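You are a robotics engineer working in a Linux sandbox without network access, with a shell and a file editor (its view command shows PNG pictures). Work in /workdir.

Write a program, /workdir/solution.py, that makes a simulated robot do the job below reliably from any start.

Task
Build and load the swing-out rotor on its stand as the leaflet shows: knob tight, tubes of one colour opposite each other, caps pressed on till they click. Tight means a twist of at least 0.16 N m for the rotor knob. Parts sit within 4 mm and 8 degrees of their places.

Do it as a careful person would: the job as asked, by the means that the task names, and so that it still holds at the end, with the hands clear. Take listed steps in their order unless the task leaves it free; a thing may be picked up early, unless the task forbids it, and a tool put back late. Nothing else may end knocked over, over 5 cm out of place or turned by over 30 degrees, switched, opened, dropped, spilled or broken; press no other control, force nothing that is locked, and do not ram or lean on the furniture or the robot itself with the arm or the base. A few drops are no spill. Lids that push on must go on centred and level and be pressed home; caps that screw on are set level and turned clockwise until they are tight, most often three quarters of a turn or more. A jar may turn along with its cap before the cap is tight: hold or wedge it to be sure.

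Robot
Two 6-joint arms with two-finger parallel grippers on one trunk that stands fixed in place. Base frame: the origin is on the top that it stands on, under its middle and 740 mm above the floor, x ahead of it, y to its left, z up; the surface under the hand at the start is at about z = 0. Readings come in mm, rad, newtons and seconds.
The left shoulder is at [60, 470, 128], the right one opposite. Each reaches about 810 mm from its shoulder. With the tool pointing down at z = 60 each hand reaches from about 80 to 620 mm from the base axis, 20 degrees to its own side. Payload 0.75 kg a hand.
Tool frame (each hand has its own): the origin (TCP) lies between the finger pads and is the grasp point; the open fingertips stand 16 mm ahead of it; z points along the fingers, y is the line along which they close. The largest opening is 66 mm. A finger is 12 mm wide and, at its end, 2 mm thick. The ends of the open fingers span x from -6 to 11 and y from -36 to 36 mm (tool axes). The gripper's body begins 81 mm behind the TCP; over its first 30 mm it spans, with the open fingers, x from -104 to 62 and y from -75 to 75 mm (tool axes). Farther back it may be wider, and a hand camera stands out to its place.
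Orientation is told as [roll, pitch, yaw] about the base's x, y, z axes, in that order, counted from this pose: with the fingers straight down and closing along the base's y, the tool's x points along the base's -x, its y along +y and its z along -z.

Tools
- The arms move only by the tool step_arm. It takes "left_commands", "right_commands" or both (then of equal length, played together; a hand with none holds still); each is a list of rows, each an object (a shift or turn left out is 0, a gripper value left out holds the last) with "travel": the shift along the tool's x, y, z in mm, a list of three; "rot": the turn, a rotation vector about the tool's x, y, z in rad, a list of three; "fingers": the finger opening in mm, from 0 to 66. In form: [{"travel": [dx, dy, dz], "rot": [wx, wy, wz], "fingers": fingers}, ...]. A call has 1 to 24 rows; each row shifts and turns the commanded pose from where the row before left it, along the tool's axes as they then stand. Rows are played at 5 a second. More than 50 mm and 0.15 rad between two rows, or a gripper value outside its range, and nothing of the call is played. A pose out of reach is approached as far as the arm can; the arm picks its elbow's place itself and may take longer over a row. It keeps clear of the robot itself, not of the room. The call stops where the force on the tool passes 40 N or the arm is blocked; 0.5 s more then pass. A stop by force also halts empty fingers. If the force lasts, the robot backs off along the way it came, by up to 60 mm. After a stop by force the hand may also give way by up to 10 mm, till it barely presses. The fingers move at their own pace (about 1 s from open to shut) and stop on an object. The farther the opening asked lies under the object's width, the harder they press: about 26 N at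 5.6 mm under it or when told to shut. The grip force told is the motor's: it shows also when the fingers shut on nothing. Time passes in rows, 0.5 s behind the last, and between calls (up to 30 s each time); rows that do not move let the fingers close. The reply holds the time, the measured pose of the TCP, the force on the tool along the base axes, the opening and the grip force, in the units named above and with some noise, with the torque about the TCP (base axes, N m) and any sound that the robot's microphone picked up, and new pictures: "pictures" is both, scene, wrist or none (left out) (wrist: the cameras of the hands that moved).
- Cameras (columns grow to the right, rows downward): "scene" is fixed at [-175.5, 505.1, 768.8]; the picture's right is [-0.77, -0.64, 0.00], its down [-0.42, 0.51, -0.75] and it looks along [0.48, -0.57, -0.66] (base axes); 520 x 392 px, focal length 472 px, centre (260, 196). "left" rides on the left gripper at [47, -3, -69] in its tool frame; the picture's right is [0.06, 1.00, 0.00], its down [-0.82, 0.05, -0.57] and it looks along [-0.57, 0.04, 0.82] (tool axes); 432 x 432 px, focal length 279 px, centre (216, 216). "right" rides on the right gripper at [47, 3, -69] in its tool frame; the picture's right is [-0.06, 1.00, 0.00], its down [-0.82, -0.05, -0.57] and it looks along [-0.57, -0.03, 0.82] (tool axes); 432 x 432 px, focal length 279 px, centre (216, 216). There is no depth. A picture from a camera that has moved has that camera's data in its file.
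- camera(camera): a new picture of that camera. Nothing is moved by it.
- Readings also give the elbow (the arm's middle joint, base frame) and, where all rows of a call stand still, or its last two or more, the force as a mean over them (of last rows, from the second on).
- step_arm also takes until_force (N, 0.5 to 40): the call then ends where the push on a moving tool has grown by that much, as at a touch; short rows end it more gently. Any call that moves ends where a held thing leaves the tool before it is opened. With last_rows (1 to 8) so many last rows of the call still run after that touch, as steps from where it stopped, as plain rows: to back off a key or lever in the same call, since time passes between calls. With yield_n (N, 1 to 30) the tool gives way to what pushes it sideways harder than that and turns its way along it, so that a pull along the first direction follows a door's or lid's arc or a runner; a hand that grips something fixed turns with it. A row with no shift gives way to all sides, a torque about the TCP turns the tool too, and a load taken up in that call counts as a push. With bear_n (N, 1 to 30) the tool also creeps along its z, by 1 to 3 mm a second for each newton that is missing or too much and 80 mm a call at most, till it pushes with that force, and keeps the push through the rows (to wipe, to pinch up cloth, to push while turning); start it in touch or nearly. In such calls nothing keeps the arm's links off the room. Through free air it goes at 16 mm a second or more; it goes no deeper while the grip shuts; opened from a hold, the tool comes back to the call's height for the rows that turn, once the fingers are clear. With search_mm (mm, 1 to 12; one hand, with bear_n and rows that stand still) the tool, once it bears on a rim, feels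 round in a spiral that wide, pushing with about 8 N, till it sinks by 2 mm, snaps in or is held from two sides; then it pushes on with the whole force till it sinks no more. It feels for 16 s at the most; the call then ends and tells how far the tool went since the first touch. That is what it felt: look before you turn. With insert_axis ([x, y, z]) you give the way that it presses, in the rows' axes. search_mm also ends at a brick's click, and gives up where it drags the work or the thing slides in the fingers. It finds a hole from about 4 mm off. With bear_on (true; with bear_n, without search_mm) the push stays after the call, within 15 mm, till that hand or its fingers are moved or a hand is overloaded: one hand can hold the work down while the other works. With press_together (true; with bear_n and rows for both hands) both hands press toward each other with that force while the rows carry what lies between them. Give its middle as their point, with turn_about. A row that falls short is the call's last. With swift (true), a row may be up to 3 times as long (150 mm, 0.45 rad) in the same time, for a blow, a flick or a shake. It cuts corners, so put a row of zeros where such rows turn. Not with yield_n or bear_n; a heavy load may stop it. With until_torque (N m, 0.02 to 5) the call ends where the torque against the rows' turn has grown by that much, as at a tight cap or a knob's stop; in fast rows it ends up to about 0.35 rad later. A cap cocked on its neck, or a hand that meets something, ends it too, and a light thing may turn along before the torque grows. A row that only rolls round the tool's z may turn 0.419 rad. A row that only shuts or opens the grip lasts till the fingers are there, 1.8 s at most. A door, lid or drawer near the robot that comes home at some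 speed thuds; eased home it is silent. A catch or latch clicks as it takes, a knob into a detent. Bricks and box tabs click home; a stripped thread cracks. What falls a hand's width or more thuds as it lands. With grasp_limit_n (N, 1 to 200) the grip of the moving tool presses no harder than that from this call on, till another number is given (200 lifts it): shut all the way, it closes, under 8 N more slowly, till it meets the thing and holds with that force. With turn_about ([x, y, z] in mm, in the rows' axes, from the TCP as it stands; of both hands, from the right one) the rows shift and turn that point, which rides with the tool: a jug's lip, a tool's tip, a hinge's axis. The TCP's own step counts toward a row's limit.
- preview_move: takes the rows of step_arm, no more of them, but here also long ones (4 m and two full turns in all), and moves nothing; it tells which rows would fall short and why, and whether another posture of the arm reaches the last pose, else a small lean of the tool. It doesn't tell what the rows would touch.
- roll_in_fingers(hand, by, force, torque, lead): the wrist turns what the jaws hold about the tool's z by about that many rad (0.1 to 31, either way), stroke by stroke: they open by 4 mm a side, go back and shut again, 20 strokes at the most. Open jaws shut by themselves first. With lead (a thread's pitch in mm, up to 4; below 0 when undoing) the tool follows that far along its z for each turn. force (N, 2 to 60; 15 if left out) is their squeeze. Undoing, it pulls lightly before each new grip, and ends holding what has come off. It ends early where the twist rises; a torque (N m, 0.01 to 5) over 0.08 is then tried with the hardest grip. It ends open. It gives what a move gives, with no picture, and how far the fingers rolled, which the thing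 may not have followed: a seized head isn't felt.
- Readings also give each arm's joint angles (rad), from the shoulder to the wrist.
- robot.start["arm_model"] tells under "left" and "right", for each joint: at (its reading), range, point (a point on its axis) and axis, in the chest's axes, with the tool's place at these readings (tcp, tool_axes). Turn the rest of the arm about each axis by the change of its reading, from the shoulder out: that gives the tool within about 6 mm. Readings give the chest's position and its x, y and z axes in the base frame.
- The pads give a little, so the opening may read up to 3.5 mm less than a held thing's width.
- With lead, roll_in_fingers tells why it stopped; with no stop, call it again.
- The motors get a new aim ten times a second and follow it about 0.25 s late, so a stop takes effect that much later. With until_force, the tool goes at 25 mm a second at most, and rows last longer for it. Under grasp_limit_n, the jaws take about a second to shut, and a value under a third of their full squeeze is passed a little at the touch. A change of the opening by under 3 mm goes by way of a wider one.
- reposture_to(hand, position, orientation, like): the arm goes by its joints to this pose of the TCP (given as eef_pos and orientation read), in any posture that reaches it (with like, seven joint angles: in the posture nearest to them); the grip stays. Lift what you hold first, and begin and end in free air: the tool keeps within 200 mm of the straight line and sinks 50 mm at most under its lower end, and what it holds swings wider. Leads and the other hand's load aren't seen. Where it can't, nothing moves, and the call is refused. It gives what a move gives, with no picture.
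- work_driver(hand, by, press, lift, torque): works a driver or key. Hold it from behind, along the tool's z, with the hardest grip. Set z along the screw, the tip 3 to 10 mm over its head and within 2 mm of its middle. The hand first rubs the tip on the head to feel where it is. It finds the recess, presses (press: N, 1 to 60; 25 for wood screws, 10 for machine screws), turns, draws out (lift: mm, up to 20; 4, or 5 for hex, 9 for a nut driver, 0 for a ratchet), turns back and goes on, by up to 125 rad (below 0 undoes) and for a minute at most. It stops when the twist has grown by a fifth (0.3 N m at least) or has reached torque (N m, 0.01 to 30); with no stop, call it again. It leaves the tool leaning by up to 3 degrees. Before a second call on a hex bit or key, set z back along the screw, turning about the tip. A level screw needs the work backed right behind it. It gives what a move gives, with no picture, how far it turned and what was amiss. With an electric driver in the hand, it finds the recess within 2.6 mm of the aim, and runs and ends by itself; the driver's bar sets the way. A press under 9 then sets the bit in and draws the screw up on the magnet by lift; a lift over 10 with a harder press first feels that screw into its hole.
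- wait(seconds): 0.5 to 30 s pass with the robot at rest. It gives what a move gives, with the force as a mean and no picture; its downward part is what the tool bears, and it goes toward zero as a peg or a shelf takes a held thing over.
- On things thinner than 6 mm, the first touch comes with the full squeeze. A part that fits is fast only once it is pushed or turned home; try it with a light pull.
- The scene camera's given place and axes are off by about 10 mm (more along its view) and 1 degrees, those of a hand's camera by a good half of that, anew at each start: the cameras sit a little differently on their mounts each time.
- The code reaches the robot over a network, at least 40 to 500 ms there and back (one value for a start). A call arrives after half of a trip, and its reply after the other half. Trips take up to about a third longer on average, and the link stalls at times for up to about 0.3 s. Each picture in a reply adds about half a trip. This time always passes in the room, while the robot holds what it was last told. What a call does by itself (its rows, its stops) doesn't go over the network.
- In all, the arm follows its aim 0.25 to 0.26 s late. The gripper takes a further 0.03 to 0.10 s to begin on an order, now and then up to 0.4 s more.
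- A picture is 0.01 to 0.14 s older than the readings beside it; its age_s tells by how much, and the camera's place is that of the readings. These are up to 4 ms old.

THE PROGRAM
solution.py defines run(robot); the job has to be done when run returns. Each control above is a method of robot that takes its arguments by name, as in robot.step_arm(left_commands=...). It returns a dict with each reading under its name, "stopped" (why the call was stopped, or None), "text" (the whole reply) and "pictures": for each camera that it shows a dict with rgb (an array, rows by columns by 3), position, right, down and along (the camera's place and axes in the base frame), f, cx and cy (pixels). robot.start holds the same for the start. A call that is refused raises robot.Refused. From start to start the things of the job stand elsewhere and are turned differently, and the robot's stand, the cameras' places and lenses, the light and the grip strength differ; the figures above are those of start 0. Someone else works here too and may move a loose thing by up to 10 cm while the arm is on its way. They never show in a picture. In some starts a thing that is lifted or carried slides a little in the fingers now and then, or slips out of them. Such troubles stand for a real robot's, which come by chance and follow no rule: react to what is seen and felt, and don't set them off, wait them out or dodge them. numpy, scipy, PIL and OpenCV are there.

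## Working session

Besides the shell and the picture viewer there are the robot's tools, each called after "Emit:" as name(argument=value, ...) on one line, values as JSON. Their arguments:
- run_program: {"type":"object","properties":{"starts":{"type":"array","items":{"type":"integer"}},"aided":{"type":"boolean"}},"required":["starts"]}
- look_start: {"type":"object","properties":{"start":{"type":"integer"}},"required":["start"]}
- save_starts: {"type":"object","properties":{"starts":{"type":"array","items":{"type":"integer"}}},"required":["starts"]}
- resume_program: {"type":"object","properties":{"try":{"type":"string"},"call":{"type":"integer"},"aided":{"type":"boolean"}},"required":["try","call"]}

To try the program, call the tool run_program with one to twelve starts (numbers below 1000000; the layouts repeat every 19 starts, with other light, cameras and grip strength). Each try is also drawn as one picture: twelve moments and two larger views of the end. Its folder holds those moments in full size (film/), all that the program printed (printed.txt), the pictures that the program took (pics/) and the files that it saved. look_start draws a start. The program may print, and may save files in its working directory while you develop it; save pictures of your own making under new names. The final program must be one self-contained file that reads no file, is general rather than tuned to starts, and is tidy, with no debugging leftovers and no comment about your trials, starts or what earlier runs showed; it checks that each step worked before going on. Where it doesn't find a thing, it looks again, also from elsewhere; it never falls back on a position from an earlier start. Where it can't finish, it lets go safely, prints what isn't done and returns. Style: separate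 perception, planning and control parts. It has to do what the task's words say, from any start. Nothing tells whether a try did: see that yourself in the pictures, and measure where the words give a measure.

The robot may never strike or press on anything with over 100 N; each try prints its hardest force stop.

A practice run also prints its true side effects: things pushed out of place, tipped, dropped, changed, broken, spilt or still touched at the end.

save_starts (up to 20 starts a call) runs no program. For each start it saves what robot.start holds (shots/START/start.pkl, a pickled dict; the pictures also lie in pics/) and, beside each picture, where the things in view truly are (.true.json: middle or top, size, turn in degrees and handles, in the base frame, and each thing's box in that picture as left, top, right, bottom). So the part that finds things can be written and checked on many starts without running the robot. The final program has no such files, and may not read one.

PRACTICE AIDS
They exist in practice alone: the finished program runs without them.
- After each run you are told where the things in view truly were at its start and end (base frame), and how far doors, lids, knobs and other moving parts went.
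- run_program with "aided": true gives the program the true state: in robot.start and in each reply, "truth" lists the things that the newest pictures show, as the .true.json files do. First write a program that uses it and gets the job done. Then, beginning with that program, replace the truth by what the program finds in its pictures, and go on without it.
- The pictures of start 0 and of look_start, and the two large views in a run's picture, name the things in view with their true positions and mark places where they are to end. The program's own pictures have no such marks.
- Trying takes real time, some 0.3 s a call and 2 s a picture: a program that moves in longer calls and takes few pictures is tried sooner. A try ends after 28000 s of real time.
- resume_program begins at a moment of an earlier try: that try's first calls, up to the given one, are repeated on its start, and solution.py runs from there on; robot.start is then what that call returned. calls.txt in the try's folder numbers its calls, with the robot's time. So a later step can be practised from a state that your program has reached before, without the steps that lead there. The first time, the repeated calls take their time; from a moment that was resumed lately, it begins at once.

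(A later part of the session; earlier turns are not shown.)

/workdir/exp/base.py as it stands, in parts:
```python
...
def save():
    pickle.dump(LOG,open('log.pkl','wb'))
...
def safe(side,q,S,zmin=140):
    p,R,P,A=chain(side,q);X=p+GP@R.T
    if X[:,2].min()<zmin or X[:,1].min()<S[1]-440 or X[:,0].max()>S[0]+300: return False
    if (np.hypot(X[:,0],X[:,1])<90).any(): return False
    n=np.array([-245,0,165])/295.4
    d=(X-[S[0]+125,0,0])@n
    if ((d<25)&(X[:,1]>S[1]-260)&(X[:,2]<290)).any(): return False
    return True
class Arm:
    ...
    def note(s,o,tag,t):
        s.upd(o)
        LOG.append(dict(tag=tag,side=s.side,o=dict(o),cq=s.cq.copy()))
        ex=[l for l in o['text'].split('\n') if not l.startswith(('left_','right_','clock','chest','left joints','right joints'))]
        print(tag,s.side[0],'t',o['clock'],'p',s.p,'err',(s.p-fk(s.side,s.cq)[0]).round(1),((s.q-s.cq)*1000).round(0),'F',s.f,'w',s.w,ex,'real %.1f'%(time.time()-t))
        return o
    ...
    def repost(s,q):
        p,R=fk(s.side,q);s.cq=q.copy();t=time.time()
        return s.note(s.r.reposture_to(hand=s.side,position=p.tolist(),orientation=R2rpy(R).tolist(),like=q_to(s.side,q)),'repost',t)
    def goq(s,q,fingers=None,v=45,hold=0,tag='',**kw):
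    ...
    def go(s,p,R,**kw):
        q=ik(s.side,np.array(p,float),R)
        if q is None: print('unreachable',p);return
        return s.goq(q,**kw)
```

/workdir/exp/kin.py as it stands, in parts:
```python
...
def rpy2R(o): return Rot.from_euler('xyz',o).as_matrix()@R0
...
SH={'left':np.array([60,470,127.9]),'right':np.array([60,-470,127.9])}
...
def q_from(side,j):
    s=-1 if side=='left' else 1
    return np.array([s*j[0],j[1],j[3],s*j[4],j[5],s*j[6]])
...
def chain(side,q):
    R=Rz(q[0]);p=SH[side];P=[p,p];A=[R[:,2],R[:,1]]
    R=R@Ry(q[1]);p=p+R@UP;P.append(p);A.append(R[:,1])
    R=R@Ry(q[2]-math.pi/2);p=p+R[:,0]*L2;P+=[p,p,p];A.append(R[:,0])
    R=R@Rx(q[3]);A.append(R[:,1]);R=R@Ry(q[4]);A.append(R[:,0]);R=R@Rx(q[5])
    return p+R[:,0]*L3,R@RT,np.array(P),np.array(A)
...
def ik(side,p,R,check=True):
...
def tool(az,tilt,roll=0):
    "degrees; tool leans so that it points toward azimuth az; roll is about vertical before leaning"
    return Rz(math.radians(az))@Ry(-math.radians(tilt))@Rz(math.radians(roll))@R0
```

```bash
cd /workdir; cat > exp/sfm.py <<'E'
import sys
exec(open('exp/kin.py').read())
import cv2, scipy.sparse as sp
from scipy.optimize import least_squares
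np.set_printoptions(suppress=True,linewidth=200)
run=sys.argv[1]
L=pickle.load(open(f'runs/{run}/log.pkl','rb'))
V=[]
for i,e in enumerate(L):
    o=e['o'];s=e['side']
    if s in o['pictures'] and not o['stopped']:
        c=o['pictures'][s]
        V.append(dict(i=i,side=s,rgb=c['rgb'],p=np.array(c['position']),R=Rot.from_matrix(np.array([c['right'],c['down'],c['along']]).T).as_matrix(),q=q_from(s,o[s+'_joint angles']),cq=e['cq'],tp=np.array(o[s+'_eef_pos']),tR=rpy2R(o[s+'_orientation']),qprev=q_from(s,L[i-1]['o'][s+'_joint angles'])))
sift=cv2.SIFT_create(contrastThreshold=0.015,enable_precise_upscale=True)
for s in ('left','right'):
    g=np.percentile([cv2.cvtColor(v['rgb'],cv2.COLOR_RGB2GRAY) for v in V if v['side']==s],60,axis=0)
    m=cv2.erode((g>55).astype(np.uint8),np.ones((13,13)))
    for v in V:
        if v['side']==s:
            k,d=sift.detectAndCompute(cv2.cvtColor(v['rgb'],cv2.COLOR_RGB2GRAY),m)
            d=np.sqrt(d/d.sum(1,keepdims=True)) if d is not None else None
            v['k']=np.array([x.pt for x in k]);v['d']=d
            if d is not None:
                r=np.c_[(v['k']-215.5)/279.4,np.ones(len(k))];v['n']=r
bf=cv2.BFMatcher()
par={}
def find(a):
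    while par.setdefault(a,a)!=a: a=par[a]
    return a
for i,a in enumerate(V):
    for j,b in enumerate(V[:i]):
        if a['d'] is None or b['d'] is None or len(b['d'])<5: continue
        M=[m for m,n in bf.knnMatch(a['d'],b['d'],2) if m.distance<0.75*n.distance]
        if len(M)<20: continue
        ia=np.array([m.queryIdx for m in M]);ib=np.array([m.trainIdx for m in M])
        E_,inl=cv2.findEssentialMat(a['n'][ia,:2],b['n'][ib,:2],np.eye(3),cv2.RANSAC,0.999,1/279.)
        if inl is None or inl.sum()<18: continue
        for x,y in zip(ia[inl[:,0]>0],ib[inl[:,0]>0]): par[find((i,x))]=find((j,y))
T={}
for a in list(par): T.setdefault(find(a),[]).append(a)
T=[t for t in T.values() if len(t)>=3 and len({i for i,_ in t})>=len(t)*0.9]
X=[];obs=[]
for t in T:
    A=np.zeros((3,3));b=np.zeros(3)
    for i,k in t:
        d=V[i]['R']@V[i]['n'][k];d/=np.linalg.norm(d);P=np.eye(3)-np.outer(d,d);A+=P;b+=P@V[i]['p']
    x=np.linalg.solve(A+1e-9*np.eye(3),b)
    good=[]
    for i,k in t:
        c=V[i]['R'].T@(x-V[i]['p'])
        if c[2]>50 and np.linalg.norm(c[:2]/c[2]-V[i]['n'][k,:2])<0.12: good.append((i,k))
    if len(good)>=3 and np.abs(x).max()<1000:
        obs+=[(i,len(X),*V[i]['k'][k]) for i,k in good];X.append(x)
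X=np.array(X);obs=np.array(obs);print(len(V),len(X),len(obs))
nv=len(V);ci=obs[:,0].astype(int);pi=obs[:,1].astype(int);sd=np.array([v['side']=='right' for v in V]).astype(int)
Rs=np.array([v['R'] for v in V]);ps=np.array([v['p'] for v in V])
def proj(D,K,X):
    R=Rot.from_rotvec(D[:,:3]).as_matrix()@Rs;p=ps+D[:,3:]
    c=np.einsum('nji,nj->ni',R[ci],X[pi]-p[ci]);n=c[:,:2]/c[:,2:];k=K[sd[ci]]
    return n*(279.4+k[:,:1])*(1+k[:,1:2]*(n**2).sum(1,keepdims=True))+215.5+k[:,2:]-obs[:,2:]
D=np.zeros((nv,6));K=np.zeros((2,4))
from scipy.sparse.linalg import spsolve
no=len(obs);N=nv*6+8+len(X)*3
for it,sc in enumerate([20,10,5,3,2,1.5,1,1,.7,.7,.5,.5,.5,.5,.5,.5]):
    r=proj(D,K,X);w=1/np.sqrt(1+(r**2).sum(1)/sc**2)/0.3
    rows=[];cols=[];vals=[]
    def add(J,col): rows.extend([np.arange(no)*2,np.arange(no)*2+1]);cols.extend([col,col]);vals.extend([J[:,0]*w,J[:,1]*w])
    for k in range(6): E=D.copy();E[:,k]+=1e-6;add((proj(E,K,X)-r)/1e-6,ci*6+k)
    for k in range(4): E=K.copy();E[:,k]+=1e-6;add((proj(D,E,X)-r)/1e-6,nv*6+sd[ci]*4+k)
    for k in range(3): E=X.copy();E[:,k]+=1e-5;add((proj(D,K,E)-r)/1e-5,nv*6+8+pi*3+k)
    J=sp.csr_matrix((np.concatenate(vals),(np.concatenate(rows),np.concatenate(cols))),(2*no,N))
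    pw=np.r_[np.tile([1/.05]*3+[1/10]*3,nv),np.tile([.1,10,.3,.3],2),np.zeros(len(X)*3)]**2
    x=np.r_[D.ravel(),K.ravel(),X.ravel()]
    H=(J.T@J+sp.diags(pw+1e-5)).tocsc()
    dx=spsolve(H,-(J.T@(r*w[:,None]).ravel())-pw*x)
    D+=dx[:nv*6].reshape(-1,6);K+=dx[nv*6:nv*6+8].reshape(2,4);X+=dx[nv*6+8:].reshape(-1,3)
e=np.linalg.norm(proj(D,K,X),axis=1);print('med',np.median(e),(e<1).mean());print(K)
for i,v in enumerate(V):
    v['D']=D[i];v['cnt']=((ci==i)&(e<1)).sum();v['H']=H[i*6:i*6+6,i*6:i*6+6].toarray()
    if i%4==0: print(v['side'][0],v['cnt'],np.degrees(D[i,:3]).round(2),D[i,3:].round(1),v['q'].round(2))
pickle.dump((V,X,K),open(f'runs/{run}/sfm.pkl','wb'))
E
time python3 exp/sfm.py 004_start2; python3 exp/sfm.py 004_start8
```

```text
62 1017 6524
med 0.23649184730667283 0.8966891477621092
[[-0.54514139 -0.00165284  0.09592767 -0.15243297]
 [ 0.68544878  0.00061329  0.61789064  0.15025737]]
l 0 [0. 0. 0.] [0. 0. 0.] [-0.22 -0.26  1.64  0.    1.79 -0.22]
l 89 [ 0.61 -1.77  0.98] [-8.6 -2.3  8.6] [-0.91  0.18  1.21 -0.05  1.48  0.95]
l 131 [-0.52 -1.7   0.44] [-9.7  3.1  4.3] [-0.93  0.2   1.4   0.45  0.88  2.18]
l 126 [ 0.38 -0.73  0.7 ] [3.1 3.6 8. ] [-0.91  0.36  0.96 -0.13  1.39 -1.52]
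l 120 [ 0.04 -1.1   0.61] [2.1 2.6 7.5] [-1.25  0.38  1.09 -0.03  1.28 -1.79]
l 228 [ 0.56 -0.93  0.45] [ 2.6 -0.3  7.9] [-1.    0.47  0.9  -0.24  1.38 -0.97]
r 148 [-1.11  1.22 -0.64] [ 3.2  1.1 -2.7] [ 0.49 -0.24  1.76  0.16  0.99  0.32]
r 37 [-1.19  0.61 -0.59] [-2.2  2.6 -5. ] [ 0.41 -0.55  2.12  0.3   1.25 -1.24]
r 82 [-1.89  1.14 -0.68] [ 3.2  3.6 -7.9] [1.12 0.02 1.78 0.07 0.73 1.15]
r 202 [-1.46  1.09 -0.95] [ 6.3  1.1 -6.1] [ 0.85  0.11  1.48 -0.06  0.89  0.97]
r 123 [-1.36  1.18 -0.65] [-2.1 -2.2 -3.4] [0.48 0.02 1.33 0.14 1.63 0.4 ]
r 78 [-1.21  1.01 -1.2 ] [ 1.5 -2.8 -4.8] [ 0.61 -0.45  1.92 -0.1   1.21  0.52]
r 71 [-0.94  0.74 -1.05] [ 7.6  2.9 -6.6] [ 0.95  0.1   1.35 -0.21  0.97 -3.06]
r 142 [-0.81  0.85 -0.73] [-0.8 -1.6 -3.4] [ 0.06 -0.83  2.28  0.18  1.33 -0.83]
r 90 [-0.77  0.96 -0.87] [ 3.5 -3.7 -0.6] [ 0.17 -0.18  1.53  0.01  1.29 -0.54]
r 77 [-2.02  0.38 -1.18] [-0.9 -5.1 -6.7] [ 1.07  0.03  1.38 -0.12  1.66  0.29]
58 1786 11279
med 0.24261966491792855 0.8953807961698732
[[-0.13386356 -0.00107571 -0.23295323  0.06331422]
 [ 0.43613873  0.00051307 -0.06678025  0.11004514]]
l 1 [-1.57 -0.28 -2.13] [ 1.4 -5.4 -0.3] [-0.22 -0.28  1.64 -0.    1.79 -0.22]
l 28 [-0.94 -2.42 -2.75] [-4.3  3.3  7.1] [-1.14  0.51  1.16 -0.31  0.74 -2.3 ]
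l 289 [-0.   -1.38 -3.25] [-2.  -0.3  2.6] [-1.   -0.1   1.64  0.15  1.07 -0.74]
l 363 [-1.43 -1.91 -2.92] [1.1 3.7 6.5] [-1.29  0.08  1.34 -0.09  1.18 -1.36]
l 72 [ 0.42 -1.33 -3.44] [-4.5 -1.7  2.3] [-1.1  -0.14  1.94  0.32  0.7   1.58]
l 82 [-0.72 -2.58 -2.66] [-1.5  2.8  0.3] [-1.01 -0.41  2.31 -0.7   0.58 -1.45]
r 69 [ 1.69 -1.72  0.4 ] [-4.  -5.1 -0.1] [-0.   -0.99  2.5   0.57  1.71  0.29]
r 65 [-1.88  1.23  1.48] [ -0.9   2.7 -11.8] [ 0.92  0.4   0.98 -0.39  1.33 -2.53]
r 0 [0. 0. 0.] [0. 0. 0.] [-0.04  0.08  0.96  0.26  1.58  1.31]
r 53 [-1.66  0.82  1.16] [-2.5  1.7 -8.4] [ 0.47  0.    1.35 -0.38  1.28  3.06]
r 296 [0.38 0.48 2.78] [ 7.6 -3.4 -2.5] [ 0.33  0.5   0.26  0.15  2.05 -0.57]
r 143 [-0.35 -0.32  1.36] [-0.4  7.2  2.7] [ 0.37 -0.06  1.2   0.55  1.67 -2.4 ]
r 230 [0.3  1.53 2.28] [ 1.7 -2.4 -3.7] [ 1.17 -0.22  1.56 -0.14  1.52  0.47]
r 346 [ 0.22 -0.21  1.37] [-3.6 -2.7 -8.1] [ 1.21 -0.16  1.53 -0.05  1.15  1.73]
r 157 [ 1.23 -1.54  1.55] [ 3.4 -5.  -0. ] [-0.33 -0.13  1.24  0.63  2.01 -0.56]
real	0m42.487s
user	0m45.208s
sys	0m1.338s
```

```bash
cd /workdir; cat > exp/fitm.py <<'E'
import sys
exec(open('exp/kin.py').read())
from scipy.optimize import least_squares
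np.set_printoptions(suppress=True,linewidth=220)
def gtorque(side,q):
    p,R,P,A=chain(side,q)
    ms=[(0.84,P[1]+(P[2]-P[1])*0.68,1),(0.41,P[2]+(P[3]-P[2])*0.35,2),(0.115,P[2]+(P[3]-P[2])*0.84,3),(0.115,p-R[:,2]*153,4),(0.42+0.17,p+R@[-15,0,-100],5)]
    t=np.zeros(6)
    for m,c,k in ms:
        for j in range(k+1): t[j]+=A[j]@np.cross((c-P[j])/1000,[0,0,-9.81*m])
    return t
for run in sys.argv[1:]:
  V,X,K=pickle.load(open(f'runs/{run}/sfm.pkl','rb'))
  M={}
  for s in ('left','right'):
    vs=[v for v in V if v['side']==s]
    M[s]=(np.mean([v['tR'].T@(v['p']-v['tp']) for v in vs],0),Rot.from_matrix([v['tR'].T@v['R'] for v in vs]).mean().as_matrix())
    print(s,M[s][0].round(2),Rot.from_matrix(M[s][1]).as_rotvec().round(4))
  V=[v for v in V if v['cnt']>50]
  for v in V:
    s=v['side'];R=v['R']@M[s][1].T;p=v['p']-R@M[s][0]
    q=v['q'].copy()
    for _ in range(3):
        p2,R2,P,A=chain(s,q);J=np.r_[np.cross(A,p2-P).T,A.T*300,np.eye(6)*30]
        q+=np.linalg.lstsq(J,np.r_[p-p2,Rot.from_matrix(R@R2.T).as_rotvec()*300,(v['q']-q)*30],rcond=None)[0]
    v['qq']=q;v['tau']=gtorque(s,q);v['Rt']=Rot.from_rotvec(v['D'][:3]).as_matrix()@v['R'];v['pt']=v['p']+v['D'][3:]
    v['W']=np.linalg.cholesky(np.linalg.inv(np.linalg.inv(v['H'])*2+np.diag([.0005]*3+[.15]*3)**2)).T
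    v['dir']=np.sign(v['q']-v['qprev'])
  blocks=dict(off=(6,.05),cam=(6,[.01]*3+[5]*3),base=(6,[.02]*3+[5]*3),sag=(6,.05),lash=(6,.02),dirn=(6,.02),gain=(6,.02),sin=(6,.02),cos=(6,.02),len=(3,3))
  for use in (['off','cam'],['off','cam','sag'],['off','cam','sag','lash'],['off','cam','sag','base'],['off','cam','sag','lash','dirn'],['off','cam','sag','lash','gain'],['off','cam','sag','lash','dirn','base','len'],['off','cam','sag','lash','dirn','sin','cos']):
    def unpack(x):
        k=7;out={}
        for s in ('left','right'):
            d={n:np.zeros(b[0]) for n,b in blocks.items()}
            for n in use: d[n]=x[k:k+blocks[n][0]]*blocks[n][1];k+=blocks[n][0]
            out[s]=d
        return out
    def res(x,raw=False):
        U=unpack(x);G=Rot.from_rotvec(x[:3]*.1).as_matrix();r=[]
        for v in V:
            s=v['side'];d=U[s];q=v['qq']
            p,R,P,A=chain(s,q+d['off']+d['sag']*v['tau']+d['lash']*np.tanh(v['tau']/.01)+d['dirn']*v['dir']+d['gain']*q+d['sin']*np.sin(q)+d['cos']*np.cos(q))
            p=p+(P[2]-P[1])/305*d['len'][0]+A[3]*d['len'][1]
            p=p+R@(M[s][0]+d['cam'][3:]);R=R@Rot.from_rotvec(d['cam'][:3]).as_matrix()@M[s][1]
            B=Rot.from_rotvec(d['base'][:3]).as_matrix();p=SH[s]+B@(p-SH[s])+d['base'][3:];R=B@R
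            p=G@p*(1+x[6]*.1)+x[3:6]*100;R=G@R
            e=np.r_[Rot.from_matrix(R@v['Rt'].T).as_rotvec(),p-v['pt']]
            r.append(e if raw else v['W']@e)
        return np.array(r) if raw else np.r_[np.ravel(r),x]
    n=7+2*sum(blocks[u][0] for u in use)
    f=least_squares(res,np.zeros(n),loss='soft_l1',f_scale=2,max_nfev=12)
    e=res(f.x,True)
    print(use,'cost',round(f.cost),'n',len(V)*6,'rot',np.degrees(np.sqrt((e[:,:3]**2).mean(0))).round(2),'pos',np.sqrt((e[:,3:]**2).mean(0)).round(2),'scale',(f.x[6]*.1).round(4))
    if 'dirn' in use or len(use)==3:
      for s,d in unpack(f.x).items():
        print('   ',s[0],' '.join(f"{n}={(d[n]*np.where(np.array(blocks[n][1])<1,1000,1)).round(1).tolist()}" for n in use))
E
time python3 exp/fitm.py 004_start2 004_start8
```

```text
left [ 47.62  -2.78 -67.63] [-0.49   -0.4615  1.4601]
right [ 46.99   2.89 -68.56] [-0.4689 -0.4979  1.5753]
['off', 'cam'] cost 173 n 276 rot [0.07 0.11 0.08] pos [0.52 0.59 0.72] scale 0.0109
['off', 'cam', 'sag'] cost 3549 n 276 rot [0.32 0.38 0.3 ] pos [4.2  3.16 2.06] scale -0.0022
    l off=[-1.1, -3.9, -0.2, 13.8, 3.8, -4.8] cam=[-0.1, -0.7, -0.2, -0.7, -0.1, -0.2] sag=[0.0, 0.0, -0.3, -0.0, 1.1, 0.2]
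    r off=[-7.5, 5.4, 3.2, -2.4, 15.5, 8.1] cam=[0.4, 1.6, 0.4, 0.5, -0.3, 0.7] sag=[0.0, 2.7, 0.7, -0.7, -0.9, 0.1]
['off', 'cam', 'sag', 'lash'] cost 3506 n 276 rot [0.31 0.35 0.3 ] pos [4.18 3.15 2.05] scale -0.0023
['off', 'cam', 'sag', 'base'] cost 2404 n 276 rot [0.23 0.35 0.2 ] pos [3.4  2.6  2.05] scale 0.0006
['off', 'cam', 'sag', 'lash', 'dirn'] cost 2407 n 276 rot [0.25 0.31 0.24] pos [3.3  2.5  1.88] scale -0.0015
    l off=[-6.3, -5.4, -0.4, 18.1, 7.6, -11.8] cam=[-0.5, -1.2, -0.4, -1.7, -0.2, -0.5] sag=[0.0, -0.3, -0.5, 0.0, 1.6, 0.2] lash=[-0.0, -0.9, -0.1, -0.5, 1.2, 0.4] dirn=[1.4, 1.1, 0.3, 0.4, -0.9, 1.2]
    r off=[-5.3, 8.7, 1.9, -0.7, 23.1, 11.6] cam=[1.4, 2.9, 0.6, 0.9, -0.8, 1.4] sag=[0.0, 1.6, -2.4, -1.0, -3.0, 0.2] lash=[-0.0, 0.8, 0.3, 2.8, 2.5, 0.5] dirn=[0.7, -0.1, 0.9, 2.4, 3.0, -0.6]
['off', 'cam', 'sag', 'lash', 'gain'] cost 3275 n 276 rot [0.31 0.34 0.33] pos [4.13 3.03 2.03] scale -0.0014
['off', 'cam', 'sag', 'lash', 'dirn', 'base', 'len'] cost 2298 n 276 rot [0.23 0.3  0.23] pos [3.29 2.49 1.83] scale -0.0004
    l off=[-4.8, -5.1, -0.2, 17.8, 7.0, -11.5] cam=[-0.5, -1.2, -0.4, -1.6, -0.2, -0.4] sag=[-0.0, -0.3, -0.2, 0.0, 1.5, 0.2] lash=[0.0, -0.8, -0.0, -0.5, 1.1, 0.5] dirn=[1.4, 1.1, 0.3, 0.4, -0.9, 1.2] base=[-0.1, -1.6, -0.8, -0.1, -0.1, 0.3] len=[0.1, 0.0, 0.0]
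    r off=[-4.7, 7.5, 1.8, 0.5, 23.2, 11.7] cam=[1.3, 2.9, 0.6, 0.9, -0.8, 1.4] sag=[-0.0, 1.1, -2.8, -1.4, -2.7, 0.2] lash=[0.0, 0.6, 0.3, 2.3, 2.6, 0.5] dirn=[0.7, -0.0, 1.0, 2.4, 3.0, -0.5] base=[-3.9, 1.2, -0.8, 0.1, 0.1, -0.3] len=[-0.2, 0.1, 0.0]
['off', 'cam', 'sag', 'lash', 'dirn', 'sin', 'cos'] cost 2272 n 276 rot [0.23 0.32 0.24] pos [3.3  2.49 1.89] scale -0.0008
    l off=[-6.1, -4.9, -0.5, 16.1, 7.6, -12.3] cam=[-0.5, -1.2, -0.4, -1.7, -0.3, -0.4] sag=[0.0, -0.4, -0.8, 0.1, 1.7, 0.2] lash=[0.0, -0.8, -0.1, -0.5, 1.2, 0.4] dirn=[1.4, 1.0, 0.4, 0.3, -0.9, 1.2] sin=[0.9, 0.5, 0.4, -0.8, 1.2, 0.2] cos=[-0.5, -0.7, 0.3, 2.7, 0.3, -0.6]
    r off=[-4.5, 8.6, 1.2, 0.4, 20.8, 11.2] cam=[1.4, 2.8, 0.6, 0.9, -0.8, 1.4] sag=[-0.0, 1.3, -2.2, -0.8, -2.5, 0.1] lash=[0.0, 0.7, 0.2, 2.7, 2.2, 0.2] dirn=[0.6, 0.1, 1.1, 2.1, 1.8, -0.7] sin=[-0.7, -1.3, 0.4, 1.4, 3.8, 0.9] cos=[-0.4, 1.3, 1.3, -0.2, -2.4, -0.9]
left [ 47.15  -2.55 -68.12] [-0.49   -0.4627  1.4591]
right [ 47.05   2.89 -68.6 ] [-0.4689 -0.4979  1.5733]
['off', 'cam'] cost 653 n 282 rot [0.12 0.18 0.09] pos [0.79 0.81 0.96] scale 0.0009
['off', 'cam', 'sag'] cost 1585 n 282 rot [0.23 0.36 0.19] pos [1.49 1.59 2.47] scale 0.0005
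    l off=[-7.2, -15.7, -3.9, 20.3, -10.1, 50.0] cam=[2.9, -2.7, 2.4, -1.9, -2.2, -2.7] sag=[-0.0, 0.3, 3.8, 6.0, 8.7, 0.6]
    r off=[-7.9, 0.4, 1.2, 26.9, -21.5, -44.5] cam=[-9.3, -1.3, -1.3, -1.9, -2.8, 1.9] sag=[0.0, -1.5, 4.5, -5.4, -5.4, 3.8]
['off', 'cam', 'sag', 'lash'] cost 1757 n 282 rot [0.35 0.35 0.18] pos [1.64 2.07 1.79] scale 0.0004
['off', 'cam', 'sag', 'base'] cost 2831 n 282 rot [0.44 0.39 0.26] pos [1.89 2.45 2.08] scale 0.0029
['off', 'cam', 'sag', 'lash', 'dirn'] cost 2707 n 282 rot [0.45 0.4  0.26] pos [1.93 2.49 1.99] scale 0.0034
    l off=[-11.8, -11.5, -0.8, 11.4, -7.4, 37.5] cam=[1.1, -1.0, 1.7, -0.8, -0.8, -0.8] sag=[0.0, -0.7, 2.2, 1.1, 2.5, -0.6] lash=[-0.0, -1.8, -0.1, 1.2, -1.2, -2.7] dirn=[2.4, -0.3, -1.7, -1.1, -0.5, 1.1]
    r off=[0.8, -3.6, -0.9, 25.9, -12.3, -35.7] cam=[-2.6, -0.7, -1.2, -1.0, -1.1, 0.2] sag=[-0.0, 1.6, 4.2, -2.0, -2.9, 0.5] lash=[0.0, 0.6, -0.2, -1.1, -2.0, 2.1] dirn=[-1.4, -0.5, -0.9, -1.0, 0.2, -0.0]
['off', 'cam', 'sag', 'lash', 'gain'] cost 1787 n 282 rot [0.33 0.36 0.18] pos [1.59 2.08 1.89] scale 0.0013
['off', 'cam', 'sag', 'lash', 'dirn', 'base', 'len'] cost 2684 n 282 rot [0.45 0.4  0.26] pos [1.97 2.44 2.01] scale 0.0021
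    l off=[-10.8, -9.5, -0.7, 12.6, -6.9, 36.7] cam=[1.1, -1.0, 1.6, -0.9, -0.8, -0.8] sag=[0.0, -0.7, 2.4, 1.0, 2.3, -0.6] lash=[0.0, -1.5, -0.1, 1.3, -1.1, -3.0] dirn=[2.7, -0.3, -1.6, -1.1, -0.7, 2.3] base=[-1.9, -0.1, -1.7, -0.1, 0.3, 0.1] len=[0.1, -0.2, -0.0]
    r off=[0.9, -3.5, -1.1, 26.4, -12.6, -34.8] cam=[-2.6, -0.7, -1.2, -1.0, -1.0, 0.3] sag=[0.0, 1.6, 4.1, -2.1, -3.1, 0.5] lash=[-0.0, 0.7, -0.2, -1.0, -2.1, 2.1] dirn=[-1.3, -0.6, -1.0, -1.0, 0.3, -0.0] base=[-0.2, 0.4, 0.1, 0.1, -0.3, -0.1] len=[-0.1, -0.0, 0.0]
['off', 'cam', 'sag', 'lash', 'dirn', 'sin', 'cos'] cost 2544 n 282 rot [0.43 0.42 0.26] pos [1.75 2.38 2.08] scale 0.0024
    l off=[-7.4, -11.5, -0.7, 9.5, -8.7, 39.5] cam=[1.2, -1.2, 1.7, -1.0, -0.8, -1.0] sag=[0.0, -0.8, 3.6, 0.8, 2.2, -0.3] lash=[-0.0, -1.8, -0.1, 0.9, -1.4, -1.9] dirn=[-0.2, -0.7, -1.8, -1.1, 0.1, 3.4] sin=[0.9, 1.4, -0.1, -1.3, -1.7, -2.4] cos=[-0.6, -2.0, 0.7, 1.3, 1.0, 2.7]
    r off=[-1.6, -4.1, -0.6, 23.2, -11.9, -36.7] cam=[-2.9, -0.7, -1.3, -1.0, -1.1, 0.3] sag=[-0.0, 1.2, 4.3, -2.8, -3.1, 0.3] lash=[0.0, 0.7, -0.1, -0.9, -1.9, 1.4] dirn=[-0.9, -0.6, -0.9, -1.2, 0.1, 0.0] sin=[-0.3, 0.3, 0.6, 0.5, -1.8, 2.3] cos=[-0.2, -0.4, 0.1, 3.4, 0.6, -1.6]
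real	0m43.962s
user	0m58.850s
sys	0m0.092s
```

```bash
cd /workdir; python3 - <<'E'
s=open('exp/fitm.py').read()
s=s.replace("""    f=least_squares(res,np.zeros(n),loss='soft_l1',f_scale=2,max_nfev=12)
""","""    class f: x=np.zeros(n)
    for it in range(7):
        r=res(f.x)
        if it<3: J=np.array([(res(f.x+np.eye(n)[k]*1e-5)-r)/1e-5 for k in range(n)]).T
        w=1/np.sqrt(1+(r/3)**2) if it>1 else np.ones(len(r))
        f.x=f.x-np.linalg.lstsq(J*w[:,None],r*w,rcond=None)[0]
    f.cost=(9*np.log1p((res(f.x)/3)**2)).sum()
""").replace("if 'dirn' in use or len(use)==3:","if use[-1] in ('sag','lash','dirn'):")
open('exp/fitm.py','w').write(s)
E
OMP_NUM_THREADS=1 python3 exp/fitm.py 004_start2 004_start8
```

```text
left [ 47.62  -2.78 -67.63] [-0.49   -0.4615  1.4601]
right [ 46.99   2.89 -68.56] [-0.4689 -0.4979  1.5753]
['off', 'cam'] cost 327 n 276 rot [0.06 0.11 0.08] pos [0.53 0.55 0.71] scale 0.0109
['off', 'cam', 'sag'] cost 282 n 276 rot [0.06 0.11 0.08] pos [0.54 0.53 0.73] scale 0.0111
    l off=[-12.0, -0.9, -12.6, 28.6, 13.7, -23.7] cam=[-3.5, 5.6, -0.5, -6.8, -2.2, -3.4] sag=[-0.0, -0.2, 2.9, 0.6, -5.5, 15.4]
    r off=[-5.0, -1.4, -2.8, 6.1, 31.8, 10.2] cam=[4.2, 6.6, 0.5, -1.1, -0.8, 15.0] sag=[0.0, 0.1, -1.7, 4.4, 5.1, 7.9]
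['off', 'cam', 'sag', 'lash'] cost 275 n 276 rot [0.06 0.11 0.07] pos [0.54 0.53 0.72] scale 0.0112
    l off=[-12.2, -0.5, -10.5, 28.5, 11.7, -23.8] cam=[-3.5, 5.6, -0.5, -6.8, -2.2, -3.5] sag=[0.0, -0.2, 2.8, 3.1, -5.0, 10.8] lash=[0.0, -0.1, -1.7, -0.4, 1.9, 0.2]
    r off=[-5.1, -2.0, -1.2, 6.2, 31.9, 10.3] cam=[4.1, 6.6, 0.5, -1.1, -0.8, 15.0] sag=[-0.0, 0.1, -2.0, 3.6, 5.3, -2.7] lash=[-0.0, 0.5, -0.2, 0.3, -0.1, 0.5]
['off', 'cam', 'sag', 'base'] cost 243 n 276 rot [0.06 0.09 0.08] pos [0.52 0.54 0.65] scale 0.0119
['off', 'cam', 'sag', 'lash', 'dirn'] cost 257 n 276 rot [0.05 0.1  0.07] pos [0.54 0.53 0.71] scale 0.0111
    l off=[-12.3, -0.6, -9.5, 28.4, 11.1, -23.8] cam=[-3.4, 5.5, -0.5, -6.8, -2.1, -3.4] sag=[0.0, -0.2, 2.3, 3.9, -2.8, 6.7] lash=[-0.0, -0.1, -1.5, -0.4, 1.8, 0.2] dirn=[0.1, 0.1, 0.2, 0.2, 0.2, 0.2]
    r off=[-5.2, -2.6, -1.4, 6.2, 31.6, 10.3] cam=[4.2, 6.6, 0.5, -1.1, -0.8, 14.9] sag=[0.0, 0.1, -1.8, 4.1, 6.0, 0.1] lash=[-0.0, 0.8, -0.2, 0.5, 0.0, 0.4] dirn=[0.1, -0.2, 0.0, 0.4, 0.4, -0.0]
['off', 'cam', 'sag', 'lash', 'gain'] cost 256 n 276 rot [0.05 0.1  0.07] pos [0.53 0.52 0.71] scale 0.0095
['off', 'cam', 'sag', 'lash', 'dirn', 'base', 'len'] cost 223 n 276 rot [0.06 0.09 0.08] pos [0.52 0.54 0.62] scale 0.012
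['off', 'cam', 'sag', 'lash', 'dirn', 'sin', 'cos'] cost 230 n 276 rot [0.05 0.1  0.07] pos [0.52 0.52 0.69] scale 0.0097
left [ 47.15  -2.55 -68.12] [-0.49   -0.4627  1.4591]
right [ 47.05   2.89 -68.6 ] [-0.4689 -0.4979  1.5733]
['off', 'cam'] cost 702 n 282 rot [0.11 0.12 0.09] pos [0.59 0.5  0.53] scale -0.0
['off', 'cam', 'sag'] cost 626 n 282 rot [0.1  0.12 0.08] pos [0.63 0.44 0.5 ] scale 0.0004
    l off=[-2.6, -0.1, 0.1, 18.5, -2.6, 47.8] cam=[5.0, -3.5, 2.1, -0.6, -2.1, -9.2] sag=[0.0, -0.3, -0.5, 3.4, 4.6, 21.6]
    r off=[-5.7, 2.7, 4.6, 28.5, -21.8, -42.8] cam=[-16.3, -4.4, -0.8, -1.2, -4.9, 4.1] sag=[0.0, -0.1, 0.4, -5.8, -1.6, -11.8]
['off', 'cam', 'sag', 'lash'] cost 597 n 282 rot [0.1  0.12 0.08] pos [0.63 0.42 0.47] scale 0.0007
    l off=[-2.4, -0.5, -0.4, 19.1, 0.5, 47.9] cam=[4.9, -3.6, 2.1, -0.6, -2.1, -8.9] sag=[-0.0, -0.3, -0.4, 3.7, 5.1, 44.5] lash=[0.0, -0.1, -0.1, 0.0, -3.6, -1.0]
    r off=[-5.3, 1.8, 1.7, 27.6, -20.7, -43.0] cam=[-16.4, -4.3, -0.8, -1.3, -4.9, 4.2] sag=[0.0, -0.4, 1.1, -3.8, 2.0, 12.5] lash=[0.0, 1.5, 0.3, -0.6, -1.9, -1.0]
['off', 'cam', 'sag', 'base'] cost 222 n 282 rot [0.03 0.08 0.05] pos [0.41 0.31 0.32] scale -0.0
['off', 'cam', 'sag', 'lash', 'dirn'] cost 589 n 282 rot [0.1  0.12 0.08] pos [0.64 0.41 0.48] scale 0.0008
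    l off=[-2.5, -0.5, 0.1, 19.0, 0.4, 47.8] cam=[4.9, -3.7, 2.1, -0.6, -2.1, -9.0] sag=[0.0, -0.3, -0.6, 2.9, 5.4, 31.2] lash=[-0.0, -0.1, 0.0, 0.2, -3.6, -0.6] dirn=[0.1, -0.1, -0.0, 0.2, 0.2, 0.4]
    r off=[-5.3, 1.9, 2.7, 27.7, -20.8, -43.0] cam=[-16.3, -4.4, -0.8, -1.3, -4.9, 4.2] sag=[0.0, -0.4, 0.8, -3.5, 1.3, 12.9] lash=[-0.0, 1.4, 0.4, -0.7, -1.8, -1.1] dirn=[0.0, -0.2, -0.2, 0.0, -0.2, 0.1]
['off', 'cam', 'sag', 'lash', 'gain'] cost 547 n 282 rot [0.09 0.12 0.07] pos [0.64 0.41 0.48] scale 0.0017
['off', 'cam', 'sag', 'lash', 'dirn', 'base', 'len'] cost 187 n 282 rot [0.04 0.08 0.05] pos [0.42 0.3  0.31] scale -0.0003
['off', 'cam', 'sag', 'lash', 'dirn', 'sin', 'cos'] cost 462 n 282 rot [0.08 0.1  0.08] pos [0.58 0.39 0.5 ] scale 0.0015
```

```bash
cd /workdir; sed -i "s/^        print(tag,s.side\[0\].*/        if ex: print(len(LOG),tag,s.side[0],s.p,ex)/" exp/base.py
sed -i "s/^    n=np.array(\[-245/    if P[2][1]<-470 and q[1]<-0.1 or (side=='right' and math.sin(q[0])*(300*math.sin(q[1])-10)<-40) or abs(q[5])>2.9: return False\n&/" exp/base.py
cat > exp/e3.py <<'E'
def run(robot):
    S=np.array([393,-109.])
    arms={s:Arm(robot,s) for s in ('left','right')}
    home={s:ik(s,SH[s]+[280,-60 if s=='left' else 60,170],tool(0,0)) for s in arms}
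    for s,a in arms.items(): a.repost(home[s])
    a=arms['right']
    for p,R in (([380,-130,210],tool(45,20)),([300,-350,200],tool(20,0))):
        a.go(p,R,hold=2,tag='at',pictures='wrist')
        q0=a.cq.copy()
        amp=np.array([20,45,55,20,25,25])*1e-3
        for t in list(np.linspace(0,1,9))+[1,1]+list(np.linspace(1,-1,17))+[-1,-1]+list(np.linspace(-1,0.5,31)):
            a.goq(q0+amp*t,tag='tri')
        for k in range(3):
            a.note(robot.wait(seconds=3),'wait',0)
        a.goq(q0)
        for z in list(range(0,-60,-6))+list(range(-60,1,6)):
            a.go(np.array(p)+[0,0,z+20],R,tag='vert')
    save()
E
cat exp/kin.py exp/base.py exp/e3.py > solution.py
```

```text
(no output)
```

Emit:
run_program(starts=[2])

```text
start 2: the program ran to its end; ended at 175 s after 176 calls; force stops 0; side effects: none; picture: runs/005_start2/film.png
truly, at the start (base frame, mm): rotor middle [413.0, 145.0, 19.0], turned -89.0 degrees; brass collar middle [288.0, -139.0, 6.0], turned -64.0 degrees; rotor bucket middle [230.0, -35.0, 45.0], turned 60.0 degrees; tube adapter middle [169.0, -313.0, 50.0], turned 90.0 degrees; red sample tube middle [200.0, 236.0, 65.0], turned -74.0 degrees; rotor bucket middle [362.0, -171.0, 45.0], turned 9.0 degrees; tube adapter middle [221.0, -113.0, 50.0], turned 51.0 degrees; blue sample tube middle [224.0, 155.0, 65.0], turned -74.0 degrees; rotor bucket middle [249.0, -221.0, 45.0], turned -113.0 degrees; tube adapter middle [429.0, -14.0, 50.0], turned 117.0 degrees; red sample tube middle [212.0, 195.0, 65.0], turned -74.0 degrees; rotor bucket middle [440.0, -500.0, 45.0], turned -122.0 degrees; tube adapter middle [512.0, -461.0, 50.0], turned -132.0 degrees; blue sample tube middle [235.0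, 114.0, 65.0], turned -74.0 degrees; rotor knob middle [471.0, -127.0, 14.0], turned 99.0 degrees; bucket cap middle [428.0, -380.0, 28.0], turned 26.0 degrees
truly, at the end (base frame, mm): rotor middle [413.0, 145.0, 19.0], turned -89.0 degrees; brass collar middle [288.0, -139.0, 6.0], turned -64.0 degrees; rotor bucket middle [230.0, -35.0, 45.0], turned 60.0 degrees; tube adapter middle [169.0, -313.0, 50.0], turned 90.0 degrees; red sample tube middle [200.0, 236.0, 65.0], turned -74.0 degrees; rotor bucket middle [362.0, -171.0, 45.0], turned 9.0 degrees; tube adapter middle [221.0, -113.0, 50.0], turned 51.0 degrees; blue sample tube middle [224.0, 155.0, 65.0], turned -74.0 degrees; rotor bucket middle [249.0, -221.0, 45.0], turned -113.0 degrees; tube adapter middle [429.0, -14.0, 50.0], turned 117.0 degrees; red sample tube middle [212.0, 195.0, 65.0], turned -74.0 degrees; rotor bucket middle [440.0, -500.0, 45.0], turned -122.0 degrees; tube adapter middle [512.0, -461.0, 50.0], turned -132.0 degrees; blue sample tube middle [235.0, 114.0, 65.0], turned -74.0 degrees; rotor knob middle [471.0, -127.0, 14.0], turned 99.0 degrees; bucket cap middle [428.0, -380.0, 28.0], turned 26.0 degrees
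```

```bash
cd /workdir; python3 -c "import matplotlib" ; cat > exp/plot.py <<'E'
import numpy as np,cv2
def plot(series,title='',size=(420,300),lines=True):
    im=np.full((size[1],size[0],3),255,np.uint8)
    A=np.concatenate([np.c_[x,y] for x,y in series]);lo=A.min(0);hi=A.max(0)+1e-9
    f=lambda P:((P-lo)/(hi-lo)*[size[0]-60,-(size[1]-50)]+[50,size[1]-25]).astype(np.int32)
    for (x,y),c in zip(series,[(200,0,0),(0,0,220),(0,150,0),(150,0,150),(0,150,150),(0,0,0)]*9):
        P=f(np.c_[x,y])
        if lines: cv2.polylines(im,[P],False,c,1,cv2.LINE_AA)
        for p in P: cv2.circle(im,tuple(int(v) for v in p),2,c,-1)
    T=lambda s,p:cv2.putText(im,s,p,0,.4,(0,0,0),1,cv2.LINE_AA)
    T(title,(120,12));T('%.3g'%hi[1],(2,28));T('%.3g'%lo[1],(2,size[1]-25));T('%.3g'%lo[0],(45,size[1]-8));T('%.3g'%hi[0],(size[0]-45,size[1]-8))
    if lo[1]<0<hi[1]: y=int(f(np.zeros(2))[1]);cv2.line(im,(50,y),(size[0],y),(180,180,180))
    return im
def grid(ims,cols,out):
    ims=list(ims)
    while len(ims)%cols: ims.append(ims[0]*0)
    cv2.imwrite(out,np.vstack([np.hstack(ims[i:i+cols]) for i in range(0,len(ims),cols)]))
E
cat > /tmp/t.py <<'E'
exec(open('exp/kin.py').read());exec(open('exp/plot.py').read())
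np.set_printoptions(suppress=True,linewidth=200)
L=pickle.load(open('runs/005_start2/log.pkl','rb'))
def Q(e): o=e['o'];return ik('right',np.array(o['right_eef_pos']),rpy2R(o['right_orientation']),False)
T=[e for e in L if e['tag'] in('tri','wait')];n=len(T)//2
ims=[]
for j in range(6):
    ims.append(plot([([1000*(e['cq'][j]-t[0]['cq'][j]) for e in t],[1000*(Q(e)[j]-e['cq'][j]) for e in t]) for t in (T[:n],T[n:])],f'err vs cmd joint {j}'))
T=[e for e in L if e['tag']=='vert'];n=len(T)//2
for j in (1,2,4):
    ims.append(plot([([1000*(e['cq'][j]-t[0]['cq'][j]) for e in t],[1000*(Q(e)[j]-e['cq'][j]) for e in t]) for t in (T[:n],T[n:])],f'vert joint {j}'))
grid(ims,3,'v/m.png')
for i,e in enumerate(L):
    if e['tag']=='wait': print(L[i-1]['o']['right_eef_pos'],e['o']['right_eef_pos'],e['o']['right_orientation'],e['o']['right_joint angles'])
E
python3 /tmp/t.py
```

```text
[370.6, -131.9, 184.7] [369.0, -131.9, 181.9] [0.012, -0.265, 0.777] [0.831, 0.166, 0.0, 1.538, -0.002, 1.173, 0.052]
[369.0, -131.9, 181.9] [368.9, -132.0, 181.6] [0.012, -0.265, 0.777] [0.831, 0.166, 0.0, 1.538, -0.002, 1.173, 0.052]
[368.9, -132.0, 181.6] [368.9, -131.9, 181.1] [0.012, -0.263, 0.777] [0.831, 0.166, 0.0, 1.538, -0.002, 1.175, 0.052]
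[290.8, -350.0, 185.0] [290.5, -350.1, 184.6] [0.002, 0.068, 0.342] [0.471, -0.271, 0.0, 2.005, 0.01, 1.475, 0.126]
[290.5, -350.1, 184.6] [290.1, -350.4, 184.2] [0.002, 0.069, 0.342] [0.471, -0.271, 0.0, 2.007, 0.01, 1.475, 0.126]
[290.1, -350.4, 184.2] [289.9, -350.5, 183.9] [0.002, 0.071, 0.342] [0.471, -0.269, 0.0, 2.007, 0.01, 1.475, 0.126]Traceback (most recent call last):
  File "<string>", line 1, in <module>
    import matplotlib
ModuleNotFoundError: No module named 'matplotlib'
```

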